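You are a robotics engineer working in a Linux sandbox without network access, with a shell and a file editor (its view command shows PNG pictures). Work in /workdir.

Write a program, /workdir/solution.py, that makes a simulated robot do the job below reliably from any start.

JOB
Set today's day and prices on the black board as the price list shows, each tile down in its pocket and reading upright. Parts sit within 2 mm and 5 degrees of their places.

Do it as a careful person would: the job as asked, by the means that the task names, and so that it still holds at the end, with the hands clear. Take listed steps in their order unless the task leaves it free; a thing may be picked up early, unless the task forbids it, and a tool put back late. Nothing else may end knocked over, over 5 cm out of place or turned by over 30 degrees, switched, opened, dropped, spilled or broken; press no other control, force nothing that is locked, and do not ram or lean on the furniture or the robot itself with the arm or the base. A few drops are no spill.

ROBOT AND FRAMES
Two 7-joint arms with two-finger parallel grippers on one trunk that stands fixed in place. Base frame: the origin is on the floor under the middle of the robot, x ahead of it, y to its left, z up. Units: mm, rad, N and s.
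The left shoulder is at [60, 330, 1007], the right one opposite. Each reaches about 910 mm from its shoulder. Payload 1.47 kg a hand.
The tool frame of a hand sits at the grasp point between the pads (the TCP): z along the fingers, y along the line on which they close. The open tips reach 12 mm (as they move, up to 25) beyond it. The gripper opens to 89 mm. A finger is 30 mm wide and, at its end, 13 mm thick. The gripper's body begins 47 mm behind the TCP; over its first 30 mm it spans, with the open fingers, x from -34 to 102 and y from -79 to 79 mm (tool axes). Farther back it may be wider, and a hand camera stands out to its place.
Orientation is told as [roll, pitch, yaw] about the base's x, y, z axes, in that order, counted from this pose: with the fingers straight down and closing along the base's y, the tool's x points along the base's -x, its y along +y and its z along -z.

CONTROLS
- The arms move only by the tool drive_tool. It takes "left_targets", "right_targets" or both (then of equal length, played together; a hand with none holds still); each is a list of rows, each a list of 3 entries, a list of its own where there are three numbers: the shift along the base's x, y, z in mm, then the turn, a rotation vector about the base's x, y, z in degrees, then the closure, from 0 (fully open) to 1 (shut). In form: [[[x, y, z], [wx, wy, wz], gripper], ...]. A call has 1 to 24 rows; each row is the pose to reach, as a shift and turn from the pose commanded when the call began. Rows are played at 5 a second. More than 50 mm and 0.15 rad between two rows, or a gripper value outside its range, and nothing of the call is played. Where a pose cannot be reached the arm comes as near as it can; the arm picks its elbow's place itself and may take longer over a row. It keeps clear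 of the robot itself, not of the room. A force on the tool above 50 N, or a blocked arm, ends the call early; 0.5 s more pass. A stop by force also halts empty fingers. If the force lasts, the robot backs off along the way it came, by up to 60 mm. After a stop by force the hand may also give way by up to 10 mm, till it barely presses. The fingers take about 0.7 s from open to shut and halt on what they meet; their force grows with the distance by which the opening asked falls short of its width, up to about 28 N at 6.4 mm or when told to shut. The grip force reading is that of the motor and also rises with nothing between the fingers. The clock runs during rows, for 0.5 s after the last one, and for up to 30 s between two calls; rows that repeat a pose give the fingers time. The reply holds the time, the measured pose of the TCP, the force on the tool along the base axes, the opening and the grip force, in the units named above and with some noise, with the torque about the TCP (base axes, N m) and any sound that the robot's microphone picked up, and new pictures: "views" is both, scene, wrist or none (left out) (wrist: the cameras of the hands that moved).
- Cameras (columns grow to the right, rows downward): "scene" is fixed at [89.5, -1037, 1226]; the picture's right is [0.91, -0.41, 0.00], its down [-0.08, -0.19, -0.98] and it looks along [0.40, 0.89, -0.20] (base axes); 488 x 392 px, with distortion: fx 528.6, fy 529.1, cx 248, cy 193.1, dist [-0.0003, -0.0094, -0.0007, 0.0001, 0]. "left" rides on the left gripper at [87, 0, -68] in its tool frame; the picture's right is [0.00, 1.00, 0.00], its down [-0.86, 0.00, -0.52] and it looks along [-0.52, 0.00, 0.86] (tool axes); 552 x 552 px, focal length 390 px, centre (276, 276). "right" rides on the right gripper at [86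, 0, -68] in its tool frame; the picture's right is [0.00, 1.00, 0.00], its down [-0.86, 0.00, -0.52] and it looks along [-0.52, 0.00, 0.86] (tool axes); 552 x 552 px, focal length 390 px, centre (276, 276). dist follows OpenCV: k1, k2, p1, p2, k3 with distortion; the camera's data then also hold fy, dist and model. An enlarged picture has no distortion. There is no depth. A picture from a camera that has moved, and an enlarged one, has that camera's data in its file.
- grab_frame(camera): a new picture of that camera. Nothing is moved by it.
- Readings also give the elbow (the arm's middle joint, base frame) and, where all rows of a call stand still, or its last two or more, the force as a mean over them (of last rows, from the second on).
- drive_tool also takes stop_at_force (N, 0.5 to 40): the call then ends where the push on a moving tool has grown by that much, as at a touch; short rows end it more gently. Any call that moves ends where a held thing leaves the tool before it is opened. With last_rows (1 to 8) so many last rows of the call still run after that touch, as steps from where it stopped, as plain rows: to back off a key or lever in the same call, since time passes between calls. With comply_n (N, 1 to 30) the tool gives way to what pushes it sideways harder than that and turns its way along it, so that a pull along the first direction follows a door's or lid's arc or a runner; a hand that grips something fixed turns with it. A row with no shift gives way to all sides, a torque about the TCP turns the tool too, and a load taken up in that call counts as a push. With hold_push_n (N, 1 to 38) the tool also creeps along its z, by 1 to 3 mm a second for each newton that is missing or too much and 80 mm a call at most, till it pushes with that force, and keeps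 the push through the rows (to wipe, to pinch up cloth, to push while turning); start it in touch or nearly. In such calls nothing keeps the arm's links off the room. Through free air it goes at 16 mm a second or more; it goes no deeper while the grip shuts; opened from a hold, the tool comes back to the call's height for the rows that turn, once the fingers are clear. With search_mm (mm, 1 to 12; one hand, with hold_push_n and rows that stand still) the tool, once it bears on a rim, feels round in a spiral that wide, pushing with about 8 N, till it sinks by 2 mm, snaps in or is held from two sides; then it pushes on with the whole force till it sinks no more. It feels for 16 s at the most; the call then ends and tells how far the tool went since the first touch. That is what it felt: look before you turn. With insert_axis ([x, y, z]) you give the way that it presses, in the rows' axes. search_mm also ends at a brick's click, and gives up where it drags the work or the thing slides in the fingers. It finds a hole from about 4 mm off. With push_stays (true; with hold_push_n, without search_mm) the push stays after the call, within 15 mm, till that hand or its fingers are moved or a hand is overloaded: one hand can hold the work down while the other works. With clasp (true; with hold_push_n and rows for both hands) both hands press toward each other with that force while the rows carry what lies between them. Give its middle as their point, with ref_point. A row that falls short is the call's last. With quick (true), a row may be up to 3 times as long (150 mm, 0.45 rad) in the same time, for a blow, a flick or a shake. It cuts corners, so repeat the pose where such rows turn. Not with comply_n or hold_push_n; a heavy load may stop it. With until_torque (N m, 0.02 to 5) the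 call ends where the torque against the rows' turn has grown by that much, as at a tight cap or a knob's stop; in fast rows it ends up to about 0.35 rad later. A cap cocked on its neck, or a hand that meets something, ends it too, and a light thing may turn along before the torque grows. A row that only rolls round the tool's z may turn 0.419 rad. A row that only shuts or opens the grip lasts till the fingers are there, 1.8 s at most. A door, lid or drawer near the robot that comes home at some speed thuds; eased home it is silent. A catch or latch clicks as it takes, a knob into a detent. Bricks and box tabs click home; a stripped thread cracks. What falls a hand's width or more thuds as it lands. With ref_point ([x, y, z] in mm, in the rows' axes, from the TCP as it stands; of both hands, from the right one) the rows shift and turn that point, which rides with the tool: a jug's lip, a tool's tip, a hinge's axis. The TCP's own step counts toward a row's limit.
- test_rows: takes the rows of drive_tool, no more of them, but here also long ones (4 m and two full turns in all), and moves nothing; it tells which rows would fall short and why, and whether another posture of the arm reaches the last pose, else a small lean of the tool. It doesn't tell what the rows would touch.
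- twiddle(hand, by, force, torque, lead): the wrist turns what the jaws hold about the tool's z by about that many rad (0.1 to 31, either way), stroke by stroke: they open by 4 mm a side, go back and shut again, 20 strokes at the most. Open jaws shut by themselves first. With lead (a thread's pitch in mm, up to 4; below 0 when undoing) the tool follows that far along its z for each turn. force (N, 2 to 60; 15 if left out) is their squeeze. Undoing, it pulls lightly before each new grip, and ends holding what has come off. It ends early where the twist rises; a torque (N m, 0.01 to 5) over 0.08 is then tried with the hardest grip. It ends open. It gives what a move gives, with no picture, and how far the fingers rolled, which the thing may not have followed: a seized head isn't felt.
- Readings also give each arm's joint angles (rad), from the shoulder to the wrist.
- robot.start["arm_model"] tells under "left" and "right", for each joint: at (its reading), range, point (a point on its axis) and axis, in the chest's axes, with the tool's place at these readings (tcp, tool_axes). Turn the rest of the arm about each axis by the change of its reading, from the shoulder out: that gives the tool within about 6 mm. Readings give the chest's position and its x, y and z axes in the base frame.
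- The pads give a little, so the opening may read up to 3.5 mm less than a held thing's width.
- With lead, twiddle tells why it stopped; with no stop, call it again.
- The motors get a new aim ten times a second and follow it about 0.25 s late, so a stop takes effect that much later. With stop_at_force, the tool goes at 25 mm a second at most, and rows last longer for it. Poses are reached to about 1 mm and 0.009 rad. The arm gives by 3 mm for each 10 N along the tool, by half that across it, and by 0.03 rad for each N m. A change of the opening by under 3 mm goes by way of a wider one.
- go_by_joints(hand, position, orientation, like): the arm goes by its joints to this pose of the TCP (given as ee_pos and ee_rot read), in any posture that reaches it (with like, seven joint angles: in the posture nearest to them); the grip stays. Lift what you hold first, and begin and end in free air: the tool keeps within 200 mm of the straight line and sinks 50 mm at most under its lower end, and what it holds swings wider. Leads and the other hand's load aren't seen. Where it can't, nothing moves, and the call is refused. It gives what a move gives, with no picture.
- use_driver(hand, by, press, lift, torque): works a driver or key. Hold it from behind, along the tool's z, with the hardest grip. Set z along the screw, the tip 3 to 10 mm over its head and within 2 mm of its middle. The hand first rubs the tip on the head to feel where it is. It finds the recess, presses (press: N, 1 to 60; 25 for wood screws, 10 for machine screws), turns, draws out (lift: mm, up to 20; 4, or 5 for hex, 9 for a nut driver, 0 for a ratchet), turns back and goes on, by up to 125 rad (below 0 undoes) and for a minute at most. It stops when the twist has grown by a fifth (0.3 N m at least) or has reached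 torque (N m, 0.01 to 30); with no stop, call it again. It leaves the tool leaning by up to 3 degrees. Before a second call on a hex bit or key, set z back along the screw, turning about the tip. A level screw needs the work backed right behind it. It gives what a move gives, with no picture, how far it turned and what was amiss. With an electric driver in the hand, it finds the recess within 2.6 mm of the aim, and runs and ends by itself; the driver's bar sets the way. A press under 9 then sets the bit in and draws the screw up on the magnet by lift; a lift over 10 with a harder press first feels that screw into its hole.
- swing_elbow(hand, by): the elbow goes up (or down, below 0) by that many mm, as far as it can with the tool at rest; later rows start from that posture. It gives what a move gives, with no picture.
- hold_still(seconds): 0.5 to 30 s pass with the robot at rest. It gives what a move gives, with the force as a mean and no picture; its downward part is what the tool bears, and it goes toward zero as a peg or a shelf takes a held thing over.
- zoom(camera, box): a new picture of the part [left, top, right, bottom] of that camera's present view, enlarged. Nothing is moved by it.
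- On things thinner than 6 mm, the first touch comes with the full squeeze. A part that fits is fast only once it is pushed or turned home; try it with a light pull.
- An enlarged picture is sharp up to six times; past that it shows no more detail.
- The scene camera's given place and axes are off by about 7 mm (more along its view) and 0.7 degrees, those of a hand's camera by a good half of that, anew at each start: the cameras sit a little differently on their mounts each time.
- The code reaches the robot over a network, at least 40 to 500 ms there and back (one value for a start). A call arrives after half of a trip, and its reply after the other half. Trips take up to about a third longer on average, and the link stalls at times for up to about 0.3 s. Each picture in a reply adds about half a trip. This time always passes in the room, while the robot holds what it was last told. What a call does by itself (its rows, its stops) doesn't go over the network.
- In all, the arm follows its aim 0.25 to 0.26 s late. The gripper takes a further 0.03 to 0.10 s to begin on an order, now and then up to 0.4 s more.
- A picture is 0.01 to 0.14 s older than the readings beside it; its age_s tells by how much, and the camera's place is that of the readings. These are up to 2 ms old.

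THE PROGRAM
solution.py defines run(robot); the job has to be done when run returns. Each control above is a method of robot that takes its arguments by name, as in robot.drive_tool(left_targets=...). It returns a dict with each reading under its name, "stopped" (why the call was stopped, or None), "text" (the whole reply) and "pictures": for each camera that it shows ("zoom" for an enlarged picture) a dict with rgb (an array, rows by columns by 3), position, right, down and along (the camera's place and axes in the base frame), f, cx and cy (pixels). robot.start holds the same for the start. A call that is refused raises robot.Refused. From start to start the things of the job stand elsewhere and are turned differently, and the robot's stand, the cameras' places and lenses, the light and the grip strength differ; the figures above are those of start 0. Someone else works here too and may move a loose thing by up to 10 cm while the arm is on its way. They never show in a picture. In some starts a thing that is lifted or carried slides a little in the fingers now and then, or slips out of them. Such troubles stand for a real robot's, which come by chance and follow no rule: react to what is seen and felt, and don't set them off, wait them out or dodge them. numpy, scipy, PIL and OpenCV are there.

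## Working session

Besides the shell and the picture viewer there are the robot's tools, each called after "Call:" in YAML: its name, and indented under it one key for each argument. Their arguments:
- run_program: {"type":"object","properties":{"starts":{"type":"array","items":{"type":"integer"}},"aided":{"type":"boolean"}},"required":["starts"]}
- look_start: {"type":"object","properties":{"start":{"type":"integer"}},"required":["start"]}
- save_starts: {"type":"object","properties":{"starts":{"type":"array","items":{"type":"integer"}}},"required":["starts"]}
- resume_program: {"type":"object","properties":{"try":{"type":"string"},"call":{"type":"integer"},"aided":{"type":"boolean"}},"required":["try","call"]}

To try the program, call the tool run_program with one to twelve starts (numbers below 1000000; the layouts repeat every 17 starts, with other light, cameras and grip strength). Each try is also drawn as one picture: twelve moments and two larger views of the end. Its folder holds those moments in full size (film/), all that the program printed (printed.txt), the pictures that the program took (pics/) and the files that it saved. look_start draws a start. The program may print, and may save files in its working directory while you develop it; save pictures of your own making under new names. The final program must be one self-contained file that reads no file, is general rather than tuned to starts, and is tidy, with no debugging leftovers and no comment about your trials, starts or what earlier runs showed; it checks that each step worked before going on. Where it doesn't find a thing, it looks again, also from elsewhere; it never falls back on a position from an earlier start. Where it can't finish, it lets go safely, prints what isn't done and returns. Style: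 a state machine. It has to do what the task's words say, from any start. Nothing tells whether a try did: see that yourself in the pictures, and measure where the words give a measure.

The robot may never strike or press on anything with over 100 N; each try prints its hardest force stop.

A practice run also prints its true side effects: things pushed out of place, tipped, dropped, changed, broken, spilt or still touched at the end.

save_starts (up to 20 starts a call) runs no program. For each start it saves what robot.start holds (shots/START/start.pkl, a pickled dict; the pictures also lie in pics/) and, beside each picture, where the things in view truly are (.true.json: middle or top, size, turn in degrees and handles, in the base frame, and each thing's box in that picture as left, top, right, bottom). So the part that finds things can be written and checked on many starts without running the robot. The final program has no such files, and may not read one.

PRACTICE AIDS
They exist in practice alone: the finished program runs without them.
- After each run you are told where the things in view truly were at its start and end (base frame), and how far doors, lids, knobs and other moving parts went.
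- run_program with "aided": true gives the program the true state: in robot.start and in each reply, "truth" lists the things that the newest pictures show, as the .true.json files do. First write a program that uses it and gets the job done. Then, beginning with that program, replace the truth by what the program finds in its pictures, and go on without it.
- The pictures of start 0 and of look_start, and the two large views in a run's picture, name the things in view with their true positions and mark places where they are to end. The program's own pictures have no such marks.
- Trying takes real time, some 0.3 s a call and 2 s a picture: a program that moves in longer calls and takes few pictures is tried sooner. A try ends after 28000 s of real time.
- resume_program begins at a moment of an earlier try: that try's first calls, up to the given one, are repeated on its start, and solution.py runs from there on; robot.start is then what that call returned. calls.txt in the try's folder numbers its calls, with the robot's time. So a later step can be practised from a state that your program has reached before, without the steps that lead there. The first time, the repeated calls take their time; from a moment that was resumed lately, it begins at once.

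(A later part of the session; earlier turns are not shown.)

```bash
cd /workdir; ls; ls runs/007_start0; wc -l src/*; cat runs/007_start0/printed.txt | head -300
```

```text
dev
pics
runs
shots
solution.py
src
start0
calls.txt
film
film.png
log.pkl
pics
printed.txt
solution.py
  178 src/a_model.py
  325 src/b_vision.py
  159 src/c_arm.py
  300 src/d_room.py
  422 src/e_job.py
   37 src/z_dev.py
 1421 total
[0 t0 cpu1] FIND_BOARD
[0 t0 cpu3] READ_LIST
[10 t16 cpu8] CALIBRATE
[31 t64 cpu13] calibrated on 10 share 0.96 (645.6 113.4 859.6 y-87.3 t0.0) [array([-2.03,  4.12,  5.09, -0.13,  0.11,  0.07]), array([ 1.69,  1.91, -2.38,  0.81, -0.11,  0.33])]
[31 t64 cpu13] SURVEY
[48 t106 cpu31]    tile None (550.8 -188.7 836.4 y101.1 t2.0) misfit 0.300 grain 0.94
[48 t106 cpu31]    tile None (632.7 -240.1 847.1 y-80.1 t1.2) misfit 0.178 grain 0.89
[48 t106 cpu31]    tile 5 (700.8 -291.6 859.8 y-82.0 t1.5) misfit 0.005 grain 0.85
[48 t106 cpu31]    tile 2 (629.9 -98.6 854.2 y-155.2 t2.6) misfit 0.006 grain 0.97
[48 t106 cpu31]    tile 2 (706.5 -159.9 857.1 y-160.8 t1.8) misfit 0.004 grain 0.86
[48 t106 cpu31]    tile 4 (881.6 -183.4 853.0 y-9.5 t1.8) misfit 0.008 grain 0.87
[48 t106 cpu31]    tile None (573.6 -195.9 867.1 y-78.7 t0.7) misfit 0.449 grain 0.84
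[48 t106 cpu31]    tile None (882.9 -210.7 848.2 y171.6 t0.6) misfit 0.545 grain 0.98
[48 t106 cpu31]    tile 3 (478.9 -201.5 849.9 y-100.3 t0.9) misfit 0.006 grain 0.98
[48 t106 cpu31]    tile None (565.4 352.0 858.5 y-6.3 t0.3) misfit 0.219 grain 0.78
[48 t106 cpu31]    tile 6 (547.1 416.0 857.7 y-118.4 t3.8) misfit 0.004 grain 0.82
[48 t106 cpu31]    tile 0 (642.9 470.1 862.5 y-84.1 t4.8) misfit 0.017 grain 0.93
[48 t106 cpu31]    tile None (714.9 381.2 853.0 y-75.7 t0.4) misfit 0.382 grain 0.86
[48 t106 cpu31]    tile 4 (820.3 361.3 851.6 y80.3 t2.5) misfit 0.008 grain 0.86
[48 t106 cpu31]    tile 3 (653.0 609.8 850.9 y40.5 t1.8) misfit 0.008 grain 0.95
[48 t106 cpu31]    tile None (602.6 465.3 820.3 y95.7 t2.4) misfit 0.537 grain 0.94
[48 t106 cpu31]    tile 1 (475.2 321.8 850.0 y164.0 t1.4) misfit 0.009 grain 0.97
[48 t106 cpu31] PLAN
[48 t106 cpu33] try left q0 lean 0 depth 8.5 slack 12.0 tile (475.2 321.8 850.0 y164.0 t1.4) -> pocket 1 (675.0 116.8 870.6 y-87.3 t0.0) routes 1 1
[49 t106 cpu33] APPROACH
[51 t128 cpu33] INSPECT
[54 t140 cpu35] GRASP
[58 t148 cpu35] CARRY
[60 t153 cpu38] in hand NOT SEEN 0.229
[60 t153 cpu38] board share 0.85 n 77 shift [ 0.03 -0.09] -0.11
[60 t153 cpu38] INSERT
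[62 t160 cpu38] lowered touched False underside -8.9 off [ 0.01 -0.69]
[62 t160 cpu38] RELEASE
[65 t163 cpu38] released seen True (0.7 -0.6 -1.6 y-0.2 t1.6) misfit 0.019
[65 t163 cpu38] PLAN
[65 t163 cpu41] try left q0 lean 0 depth 8.5 slack 12.0 tile (547.8 415.8 860.7 y-119.0 t1.3) -> pocket 6 (623.2 20.3 870.6 y-87.4 t0.0) routes 1 1
[66 t163 cpu41] APPROACH
[68 t170 cpu41] INSPECT
[71 t179 cpu43] GRASP
[75 t187 cpu43] CARRY
[77 t191 cpu46] in hand NOT SEEN 0.214
[77 t191 cpu46] board share 0.94 n 118 shift [0.33 0.61] 0.08
[77 t191 cpu46] INSERT
[79 t198 cpu46] lowered touched False underside -9.3 off [-0.13 -0.68]
[79 t198 cpu46] RELEASE
[82 t201 cpu47] released seen True (0.9 -0.1 -1.9 y0.1 t1.1) misfit 0.011
[82 t201 cpu47] PLAN
[82 t201 cpu49] try left q1 lean 0 depth 8.5 slack 12.0 tile (653.0 609.8 850.9 y40.5 t1.8) -> pocket 8 (565.8 64.3 870.6 y-87.3 t0.0) routes 1 1
      ! 83 test_rows ['left hand would fall short: row 17, 18, 19, 20, 21, 22, 23, 24 (row 17: joint 3, 7 at its end (1 is at the shoulder); short by 14.0 mm and 1.431 rad; another posture of the arm reaches the last pose)']
[83 t201 cpu52] try left q2 lean 0 depth 8.5 slack 12.0 tile (653.0 609.8 850.9 y40.5 t1.8) -> pocket 8 (565.8 64.3 870.6 y-87.3 t0.0) routes 1 1
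[84 t201 cpu52] APPROACH
[86 t212 cpu52] close (650.6 606.4 856.7 y40.1 t0.5) misfit 0.017 was (653.0 609.8 850.9 y40.5 t1.8)
[86 t212 cpu52] GRASP
[90 t221 cpu52] CARRY
[92 t226 cpu56] in hand NOT SEEN 0.197
[92 t226 cpu56] board share 0.98 n 62 shift [-0.2  -0.59] 0.05
[92 t226 cpu56] INSERT
[94 t234 cpu56] lowered touched True underside -3.2 off [-0.16  0.64]
[95 t245 cpu56] searched underside -8.8 off [0.94 2.24]
[95 t245 cpu56] RELEASE
[98 t248 cpu57] released seen True (-1.5 -0.2 -2.3 y0.2 t0.4) misfit 0.012
[98 t248 cpu57] PLAN
[98 t248 cpu59] try left q3 lean 5 depth 8.5 slack 12.0 tile (478.9 -201.5 849.9 y-100.3 t0.9) -> pocket 3 (679.4 22.7 870.6 y-87.3 t0.0) routes 1 1
      ! 99 test_rows ['left hand would fall short: row 6, 7, 8, 9, 10, 11, 12, 13, 14, 15, 16, 17, 18, 19, 20 (row 6: joint 1 at its end (1 is at the shoulder); short by 11.0 mm and 0.052 rad; another posture of the arm reaches the last pose)']
[99 t248 cpu60] try left q1 lean -5 depth 8.5 slack 12.0 tile (478.9 -201.5 849.9 y-100.3 t0.9) -> pocket 3 (679.4 22.7 870.6 y-87.3 t0.0) routes 1 1
      ! 100 test_rows ['left hand would fall short: row 7, 8, 9, 10, 11, 12, 13, 14, 15, 16, 17, 18, 19, 20, 21 (row 7: joint 1 at its end (1 is at the shoulder); short by 24.0 mm and 0.14 rad; another posture of the arm reaches the last pose)']
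[100 t248 cpu62] try left q3 lean 10 depth 8.5 slack 12.0 tile (478.9 -201.5 849.9 y-100.3 t0.9) -> pocket 3 (679.4 22.7 870.6 y-87.3 t0.0) routes 1 1
      ! 101 test_rows ['left hand would fall short: row 7, 8, 9, 10, 11, 12, 13, 14, 15, 16, 17, 18, 19 (row 7: joint 1 at its end (1 is at the shoulder); short by 17.0 mm and 0.087 rad; another posture of the arm reaches the last pose)']
[101 t248 cpu63] try left q3 lean 10 depth 8.5 slack 12.0 tile (629.2 -105.5 859.8 y-155.5 t0.3) -> pocket 2 (677.1 69.7 870.6 y-87.3 t0.0) routes 1 1
      ! 102 test_rows ['left hand would fall short: row 5, 6, 7, 8, 9, 10, 11, 12, 13, 14, 15 (row 5: joint 1 at its end (1 is at the shoulder); short by 10.0 mm and 0.017 rad; another posture of the arm reaches the last pose)']
[102 t248 cpu65] try left q3 lean 15 depth 8.5 slack 12.0 tile (642.9 470.1 862.5 y-84.1 t4.8) -> pocket 0 (735.6 39.4 870.6 y-87.3 t0.0) routes 1 1
[103 t248 cpu65] APPROACH
[105 t262 cpu66] INSPECT
[108 t273 cpu67] GRASP
[112 t282 cpu67] CARRY
[114 t286 cpu71] in hand NOT SEEN 0.545
[114 t286 cpu71] board share 0.81 n 29 shift [-0.43  0.78] -0.06
[114 t286 cpu71] INSERT
[116 t295 cpu71] lowered touched False underside -7.8 off [ 0.84 -0.55]
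[116 t295 cpu71] RELEASE
      ! 118 drive_tool ['left hand out of reach, approached as far as the arm can: row 4 (row 4: joint 1 at its end (1 is at the shoulder); short by 6.0 mm and 0.0 rad)']
[119 t298 cpu73] released seen True (-0.1 0.7 0.2 y-0.2 t2.5) misfit 0.043
[119 t298 cpu73] PLAN
[119 t298 cpu75] try left q3 lean 15 depth 8.5 slack 12.0 tile (629.2 -105.5 859.8 y-155.5 t0.3) -> pocket 2 (677.9 70.1 870.6 y-87.3 t0.0) routes 1 1
      ! 120 test_rows ['left hand would fall short: row 7, 8, 9, 10, 11, 12, 13, 14, 15 (row 7: joint 1 at its end (1 is at the shoulder); short by 15.0 mm and 0.105 rad; another posture of the arm reaches the last pose)']
[120 t298 cpu78] try left q1 lean -10 depth 8.5 slack 12.0 tile (629.2 -105.5 859.8 y-155.5 t0.3) -> pocket 2 (677.9 70.1 870.6 y-87.3 t0.0) routes 2 2
      ! 121 test_rows ['left hand would fall short: row 4, 5, 6, 7, 8, 9, 10, 11, 16, 17, 18, 19, 20, 21, 22, 23, 24 (row 4: joint 1 at its end (1 is at the shoulder); short by 3.0 mm and 0.07 rad; another posture of the arm reaches the last pose)']
[122 t311 cpu80] try right q1 lean 0 depth 8.5 slack 12.0 tile (629.2 -105.5 859.8 y-155.5 t0.3) -> pocket 9 (568.2 18.0 870.6 y-87.3 t0.0) routes 1 1
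      ! 123 test_rows ['right hand would fall short: row 22, 23, 24 (row 22: joint 7 at its end (1 is at the shoulder); short by 0.0 mm and 0.07 rad; another posture of the arm reaches the last pose)']
[123 t311 cpu82] try right q3 lean 0 depth 8.5 slack 12.0 tile (629.2 -105.5 859.8 y-155.5 t0.3) -> pocket 9 (568.2 18.0 870.6 y-87.3 t0.0) routes 1 1
[124 t311 cpu82] APPROACH
[126 t317 cpu84] close (629.1 -101.0 861.7 y-155.9 t0.8) misfit 0.016 was (629.2 -105.5 859.8 y-155.5 t0.3)
[126 t317 cpu84] GRASP
[130 t327 cpu84] CARRY
[132 t330 cpu87] in hand NOT SEEN 0.227
[132 t330 cpu87] board share 0.68 n 26 shift [-1.1 -0.6] 0.05
[132 t330 cpu87] INSERT
[134 t338 cpu87] lowered touched True underside -0.9 off [0.5 0.5]
[135 t342 cpu87] searched underside -8.0 off [-0.7 -1.6]
[135 t342 cpu87] RELEASE
[138 t345 cpu88] released seen True (-0.1 -2.9 -3.4 y-0.2 t2.0) misfit 0.067
[138 t345 cpu88] PLAN
[138 t345 cpu90] try right q3 lean 15 depth 8.5 slack 12.0 tile (706.5 -159.9 857.1 y-160.8 t1.8) -> pocket 2 (677.2 71.2 870.6 y-87.3 t0.0) routes 1 1
[139 t345 cpu90] APPROACH
[141 t351 cpu90] INSPECT
[144 t358 cpu90] GRASP
[148 t366 cpu90] CARRY
[150 t369 cpu94] in hand NOT SEEN 0.304
[150 t369 cpu94] board share 0.70 n 16 shift [ 1.03 -0.36] -0.27
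[150 t369 cpu94] INSERT
[152 t378 cpu94] lowered touched True underside -3.7 off [-0.24 -1.21]
[153 t381 cpu94] searched underside -9.1 off [-0.44 -1.51]
[153 t381 cpu94] RELEASE
[156 t384 cpu96] released seen True (0.6 -2.2 -4.1 y-0.1 t2.9) misfit 0.030
[156 t384 cpu96] PLAN
[157 t392 cpu98] try left q2 lean 10 depth 8.5 slack 12.0 tile (478.9 -201.5 849.9 y-100.3 t0.9) -> pocket 3 (679.4 24.3 870.6 y-87.3 t0.0) routes 1 1
[158 t392 cpu98] APPROACH
      ! 160 drive_tool ['left hand out of reach, approached as far as the arm can: row 3 (row 3: joint 1 at its end (1 is at the shoulder); short by 3.0 mm and 0.017 rad)']
APPROACH: the left hand did not get to [ 479. -200.  918.   80.   10.]
[160 t399 cpu98] RECOVER
      ! 161 drive_tool ['left hand out of reach, approached as far as the arm can: row 2 (row 2: joint 1 at its end (1 is at the shoulder); short by 6.0 mm and 0.0 rad)']
[168 t416 cpu100]    tile None (550.0 -203.4 841.1 y100.8 t1.0) misfit 0.301 grain 0.60
[168 t416 cpu100]    tile None (632.7 -240.1 847.1 y-80.1 t1.2) misfit 0.178 grain 0.89
[168 t416 cpu100]    tile 5 (700.8 -291.6 859.8 y-82.0 t1.5) misfit 0.005 grain 0.85
[168 t416 cpu100]    tile 4 (881.6 -183.4 853.0 y-9.5 t1.8) misfit 0.008 grain 0.87
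[168 t416 cpu100]    tile None (882.9 -210.7 848.2 y171.6 t0.6) misfit 0.545 grain 0.98
[168 t416 cpu100]    tile 3 (482.4 -202.4 855.1 y-100.3 t0.5) misfit 0.003 grain 0.59
[168 t416 cpu100]    tile None (565.0 351.0 861.7 y-6.1 t0.7) misfit 0.228 grain 0.51
[168 t416 cpu100]    tile None (722.0 381.3 857.8 y-76.1 t0.9) misfit 0.371 grain 0.59
[168 t416 cpu100]    tile 4 (820.3 361.3 851.6 y80.3 t2.5) misfit 0.008 grain 0.86
[168 t416 cpu100]    tile None (602.6 465.3 820.3 y95.7 t2.4) misfit 0.537 grain 0.94
[168 t416 cpu100]    tile 1 (674.5 117.5 869.0 y-87.4 t1.6) misfit 0.019 grain 0.40
[168 t416 cpu100]    tile 6 (622.4 20.7 869.1 y-87.0 t1.1) misfit 0.014 grain 0.34
[168 t416 cpu100]    tile 3 (563.3 65.3 868.5 y-87.4 t0.5) misfit 0.003 grain 0.51
[168 t416 cpu100]    tile None (691.0 376.8 865.6 y106.0 t0.9) misfit 0.384 grain 0.43
[168 t416 cpu100]    tile 0 (735.7 39.9 870.1 y-87.1 t4.8) misfit 0.022 grain 0.39
[168 t416 cpu100]    tile None (700.8 -133.7 854.5 y20.1 t0.9) misfit 0.356 grain 0.35
[168 t416 cpu100]    tile None (590.2 41.3 857.4 y93.6 t1.0) misfit 0.675 grain 0.61
[168 t416 cpu100]    tile 2 (569.4 20.2 868.0 y-87.6 t0.8) misfit 0.005 grain 0.72
[168 t416 cpu100]    tile 2 (675.1 70.6 866.5 y-87.3 t2.9) misfit 0.030 grain 0.44
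[168 t416 cpu100]    tile None (708.7 123.1 868.9 y-86.2 t0.4) misfit 0.659 grain 0.41
[168 t416 cpu100] PLAN
[169 t423 cpu102] try left q2 lean 10 depth 8.5 slack 12.0 tile (482.4 -202.4 855.1 y-100.3 t0.5) -> pocket 3 (679.4 24.3 870.6 y-87.3 t0.0) routes 1 1
[170 t423 cpu102] APPROACH
[172 t430 cpu102] close (482.1 -201.3 855.9 y-100.5 t0.8) misfit 0.019 was (482.4 -202.4 855.1 y-100.3 t0.5)
[172 t430 cpu102] GRASP
GRASP: the left hand did not get to [ 482. -200.  919.   80.   10.]
[176 t438 cpu102] RECOVER
[176 t438 cpu102] CARRY
[178 t442 cpu106] in hand NOT SEEN 0.187
[178 t442 cpu106] SET_DOWN
[180 t450 cpu106] set down touched False underside -2.5
[180 t450 cpu106] RELEASE
[183 t453 cpu107] released seen True (-0.5 0.7 -2.8 y0.4 t0.2) misfit 0.026
[183 t453 cpu107] PLAN
[183 t453 cpu109] try left q2 lean 10 depth 8.5 slack 12.0 tile (651.2 216.0 874.8 y-56.9 t0.2) -> pocket 3 (679.4 24.3 870.6 y-87.3 t0.0) routes 1 1
[184 t453 cpu109] APPROACH
[186 t458 cpu111] close (651.0 215.9 874.6 y-56.7 t0.7) misfit 0.033 was (651.2 216.0 874.8 y-56.9 t0.2)
[186 t458 cpu111] GRASP
[190 t467 cpu111] CARRY
[192 t469 cpu114] in hand NOT SEEN 0.159
[192 t469 cpu114] board share 1.00 n 12 shift [ 1.17 -0.05] -0.08
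[192 t469 cpu114] INSERT
[194 t477 cpu114] lowered touched False underside -9.2 off [0.12 0.46]
[194 t477 cpu114] RELEASE
[197 t480 cpu116] released seen True (0.2 -0.0 -2.4 y-0.2 t0.2) misfit 0.009
[197 t480 cpu116] PLAN
[197 t480 cpu118] try left q1 lean 50 depth 8.5 slack 12.0 tile (820.3 361.3 851.6 y80.3 t2.5) -> pocket None (561.0 210.9 877.6 y-42.3 t0.0) routes 2 1
[198 t480 cpu118] APPROACH
[200 t490 cpu119] close (819.4 363.5 855.5 y80.0 t0.2) misfit 0.035 was (820.3 361.3 851.6 y80.3 t2.5)
[200 t490 cpu119] GRASP
[204 t498 cpu119] CARRY
[206 t503 cpu121] in hand NOT SEEN 0.114
[206 t503 cpu121] SET_DOWN
[208 t510 cpu121] set down touched False underside -2.8
[208 t510 cpu121] RELEASE
[211 t513 cpu123] released seen True (-1.0 -0.5 -3.2 y-0.6 t2.6) misfit 0.015
[211 t513 cpu123] PLAN
[211 t513 cpu124] try left q3 lean 0 depth 8.5 slack 12.0 tile (559.9 211.2 874.4 y-42.9 t2.6) -> pocket 4 (619.1 115.5 870.6 y-87.3 t0.0) routes 1 1
[212 t513 cpu124] APPROACH
[215 t523 cpu124] INSPECT
[218 t531 cpu125] GRASP
[222 t539 cpu125] CARRY
[224 t542 cpu128] in hand NOT SEEN 0.455
[224 t542 cpu128] board share 0.50 n 6 shift [ 1.31 -0.38] -0.04
[224 t542 cpu128] INSERT
[226 t548 cpu128] lowered touched True underside -4.8 off [ 0.29 -1.45]
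[226 t548 cpu128] RELEASE
[229 t552 cpu130] released seen True (1.7 -3.2 -4.3 y-0.1 t1.5) misfit 0.036
[229 t552 cpu130] PLAN
[229 t552 cpu142] try left q3 lean 5 depth 8.5 slack 12.0 tile (708.7 123.1 868.9 y-86.2 t0.4) -> pocket None (561.0 210.9 877.6 y-87.3 t0.0) routes 1 1
[230 t552 cpu142] APPROACH
[232 t568 cpu144] INSPECT
[240 t596 cpu161] PLAN
[240 t596 cpu165] try left q0 lean 0 depth 8.5 slack 12.0 tile (563.2 63.9 867.8 y-87.3 t0.3) -> pocket None (561.0 210.9 877.6 y-87.3 t0.0) routes 1 1
      ! 241 test_rows ['left hand would fall short: row 13, 14, 15, 16, 17, 18, 19, 20, 21, 22, 23, 24 (row 13: joint 7 at its end (1 is at the shoulder); short by 2.0 mm and 1.501 rad; another posture of the arm reaches the last pose)']
[241 t596 cpu172] try left q2 lean 0 depth 8.5 slack 12.0 tile (563.2 63.9 867.8 y-87.3 t0.3) -> pocket None (561.0 210.9 877.6 y-87.3 t0.0) routes 1 1
[242 t596 cpu172] APPROACH
[244 t619 cpu174] close (565.5 65.8 868.7 y-87.3 t0.4) misfit 0.009 was (563.2 63.9 867.8 y-87.3 t0.3)
[244 t619 cpu174] GRASP
[248 t629 cpu174] CARRY
[250 t632 cpu177] in hand NOT SEEN 0.170
[250 t632 cpu177] SET_DOWN
[252 t639 cpu177] set down touched True underside -1.8
[252 t639 cpu177] RELEASE
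[255 t642 cpu179] released seen True (-0.1 -0.2 -2.0 y-0.8 t0.9) misfit 0.007
[255 t642 cpu179] PLAN
[255 t642 cpu185] SURVEY
[280 t701 cpu205]    tile None (550.0 -203.4 841.1 y100.8 t1.0) misfit 0.301 grain 0.60
[280 t701 cpu205]    tile None (638.6 -245.7 848.5 y-80.6 t1.1) misfit 0.179 grain 0.80
[280 t701 cpu205]    tile 5 (696.9 -290.1 858.0 y-82.2 t0.4) misfit 0.003 grain 0.77
[280 t701 cpu205]    tile 4 (882.4 -181.3 853.4 y-9.7 t0.6) misfit 0.008 grain 0.89
[280 t701 cpu205]    tile None (567.6 350.4 862.7 y-5.9 t1.1) misfit 0.200 grain 0.75
[280 t701 cpu205]    tile None (723.3 383.3 855.5 y-75.5 t0.9) misfit 0.377 grain 0.76
[280 t701 cpu205]    tile 1 (674.1 118.1 866.3 y-86.8 t3.7) misfit 0.003 grain 0.63
[280 t701 cpu205]    tile 6 (624.0 22.3 867.7 y-87.3 t1.4) misfit 0.004 grain 0.75
[280 t701 cpu205]    tile None (691.0 376.8 865.6 y106.0 t0.9) misfit 0.384 grain 0.43
[280 t701 cpu205]    tile 0 (736.8 39.5 868.0 y-87.4 t3.4) misfit 0.020 grain 0.60
[280 t701 cpu205]    tile 2 (567.6 16.0 867.4 y-87.5 t1.5) misfit 0.004 grain 0.73
[280 t701 cpu205]    tile 2 (676.9 70.4 865.8 y-87.7 t4.8) misfit 0.005 grain 0.60
[280 t701 cpu205]    tile None (560.4 330.0 857.0 y174.7 t2.1) misfit 0.536 grain 0.59
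[280 t701 cpu205]    tile 3 (681.1 22.3 866.6 y-87.7 t0.3) misfit 0.004 grain 0.75
[280 t701 cpu205]    tile 4 (619.4 114.7 867.6 y-87.7 t1.9) misfit 0.005 grain 0.75
[280 t701 cpu205]    tile 3 (560.8 207.1 872.4 y-88.2 t0.2) misfit 0.003 grain 0.72
[280 t701 cpu205]    tile None (751.7 32.6 868.0 y94.7 t1.5) misfit 0.566 grain 0.75
[280 t701 cpu205]    tile None (726.6 -2.0 841.0 y5.6 t0.9) misfit 0.622 grain 0.82
[280 t701 cpu205]    tile None (544.0 -188.3 829.2 y100.5 t0.9) misfit 0.435 grain 0.85
[280 t701 cpu205]    tile None (806.2 -456.2 850.3 y6.0 t0.1) misfit 0.462 grain 0.71
[280 t701 cpu205]    tile None (990.8 -463.4 869.4 y-162.1 t0.5) misfit 0.543 grain 0.89
[280 t701 cpu205]    tile None (976.6 -499.3 876.4 y-1.1 t1.7) misfit 0.596 grain 0.84
[280 t701 cpu205] PLAN
[281 t728 cpu210] try left q0 lean 0 depth 8.5 slack 12.0 tile (560.8 207.1 872.4 y-88.2 t0.2) -> pocket 8 (565.4 65.9 870.6 y-87.3 t0.0) routes 1 1
[282 t728 cpu210] APPROACH
[284 t733 cpu212] close (561.2 208.4 875.1 y-88.7 t1.4) misfit 0.051 was (560.8 207.1 872.4 y-88.2 t0.2)
[284 t733 cpu212] GRASP
[288 t743 cpu212] CARRY
[290 t745 cpu214] in hand NOT SEEN 0.240
[290 t745 cpu214] board share 0.81 n 21 shift [ 1.78 -0.23] 0.04
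[290 t745 cpu214] INSERT
[292 t752 cpu214] lowered touched True underside -3.0 off [ 0.94 -0.03]
[293 t758 cpu214] searched underside -9.8 off [ 0.54 -2.73]
[293 t758 cpu214] RELEASE
[296 t761 cpu216] released seen True (2.5 -0.1 -1.8 y-0.7 t0.3) misfit 0.014
[296 t761 cpu216] PLAN
[296 t761 cpu218] try left q1 lean 0 depth 8.5 slack 12.0 tile (624.0 22.3 867.7 y-87.3 t1.4) -> pocket 6 (623.5 21.6 870.6 y-87.3 t0.0) routes 1 1
      ! 297 test_rows ['left hand would fall short: row 13, 14, 15, 16, 17, 18, 19, 20, 21, 22, 23, 24 (row 13: joint 7 at its end (1 is at the shoulder); short by 1.0 mm and 1.379 rad; another posture of the arm reaches the last pose)']
[297 t761 cpu220] try left q3 lean 0 depth 8.5 slack 12.0 tile (624.0 22.3 867.7 y-87.3 t1.4) -> pocket 6 (623.5 21.6 870.6 y-87.3 t0.0) routes 1 1
[298 t761 cpu220] APPROACH
[300 t770 cpu221] close (621.3 20.3 868.2 y-87.3 t1.0) misfit 0.011 was (624.0 22.3 867.7 y-87.3 t1.4)
[300 t770 cpu221] GRASP
[304 t780 cpu221] CARRY
[306 t781 cpu224] in hand NOT SEEN 0.140
[306 t781 cpu224] board share 0.60 n 12 shift [ 1.43 -1.57] 0.77
[306 t781 cpu224] INSERT
[308 t788 cpu224] lowered touched True underside -3.3 off [-0.31 -0.46]
[309 t794 cpu224] searched underside -9.6 off [-1.31 -1.56]
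[309 t794 cpu224] RELEASE
[312 t797 cpu226] released seen True (1.2 -1.6 -3.6 y-0.0 t1.9) misfit 0.032
[312 t797 cpu226] PLAN
[313 t805 cpu227] try right q0 lean 30 depth 8.5 slack 12.0 tile (696.9 -290.1 858.0 y-82.2 t0.4) -> pocket 5 (621.3 68.6 870.6 y-87.3 t0.0) routes 1 1
[314 t805 cpu227] APPROACH
[316 t808 cpu228] close (697.6 -291.8 860.5 y-82.6 t1.7) misfit 0.003 was (696.9 -290.1 858.0 y-82.2 t0.4)
[316 t808 cpu228] GRASP
[320 t818 cpu228] CARRY
[322 t821 cpu232] in hand NOT SEEN 0.199
[322 t821 cpu232] board share 0.00 n 0 shift [-0.  0.] -0.00
[322 t821 cpu232] INSERT
[324 t828 cpu232] lowered touched True underside -2.4 off [ 0.29 -0.63]
[325 t833 cpu232] searched underside -8.9 off [ 0.09 -1.73]
[325 t833 cpu232] RELEASE
[328 t836 cpu234] released seen True (1.6 -0.8 -2.3 y-0.3 t1.2) misfit 0.007
[328 t836 cpu234] PLAN
[328 t836 cpu248] SURVEY
      ! 360 drive_tool ['left hand out of reach, approached as far as the arm can: row 7 (row 7: joint 1 at its end (1 is at the shoulder); short by 5.0 mm and 0.07 rad)']
SURVEY: the left hand did not get to [625. 746. 988. 348. -30.]
[360 t927 cpu249] RECOVER
      ! 361 drive_tool ['left hand out of reach, approached as far as the arm can: row 3 (row 3: joint 1 at its end (1 is at the shoulder); short by 3.0 mm and 0.0 rad)']
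      ! 362 drive_tool ['left hand out of reach, approached as far as the arm can: row 2 (row 2: joint 1 at its end (1 is at the shoulder); short by 6.0 mm and 0.105 rad)']
RECOVER: the left hand did not get to [537. 713. 996. 346.   0.]
[362 t930 cpu249] RECOVER
      ! 363 drive_tool ['left hand out of reach, approached as far as the arm can: row 2 (row 2: joint 1 at its end (1 is at the shoulder); short by 5.0 mm and 0.017 rad)']
      ! 364 drive_tool ['left hand out of reach, approached as far as the arm can: row 2 (row 2: joint 1 at its end (1 is at the shoulder); short by 7.0 mm and 0.105 rad)']
RECOVER: the left hand did not get to [537. 709. 996. 346.   0.]
[364 t932 cpu249] RECOVER
      ! 365 drive_tool ['left hand out of reach, approached as far as the arm can: row 2 (row 2: joint 1 at its end (1 is at the shoulder); short by 5.0 mm and 0.0 rad)']
      ! 366 drive_tool ['left hand out of reach, approached as far as the arm can: row 2 (row 2: joint 1 at its end (1 is at the shoulder); short by 7.0 mm and 0.105 rad)']
RECOVER: the left hand did not get to [536. 707. 996. 346.   0.]
[366 t934 cpu249] RECOVER
      ! 367 drive_tool ['left hand out of reach, approached as far as the arm can: row 2 (row 2: joint 1 at its end (1 is at the shoulder); short by 4.0 mm and 0.0 rad)']
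      ! 368 drive_tool ['left hand out of reach, approached as far as the arm can: row 2 (row 2: joint 1 at its end (1 is at the shoulder); short by 7.0 mm and 0.105 rad)']
RECOVER: the left hand did not get to [535. 705. 996. 346.   0.]
[368 t936 cpu249] RECOVER
      ! 369 drive_tool ['left hand out of reach, approached as far as the arm can: row 2 (row 2: joint 1 at its end (1 is at the shoulder); short by 6.0 mm and 0.0 rad)']
      ! 370 drive_tool ['left hand out of reach, approached as far as the arm can: row 2 (row 2: joint 1 at its end (1 is at the shoulder); short by 4.0 mm and 0.052 rad)']
RECOVER: the left hand did not get to [ 569.  694. 1001.  345.   15.]
[370 t938 cpu249] RECOVER
      ! 371 drive_tool ['left hand out of reach, approached as far as the arm can: row 2 (row 2: joint 1 at its end (1 is at the shoulder); short by 5.0 mm and 0.0 rad)']
      ! 372 drive_tool ['left hand out of reach, approached as far as the arm can: row 2 (row 2: joint 1 at its end (1 is at the shoulder); short by 4.0 mm and 0.07 rad)']
RECOVER: the left hand did not get to [ 570.  691. 1001.  345.   15.]
[372 t940 cpu249] RECOVER
```

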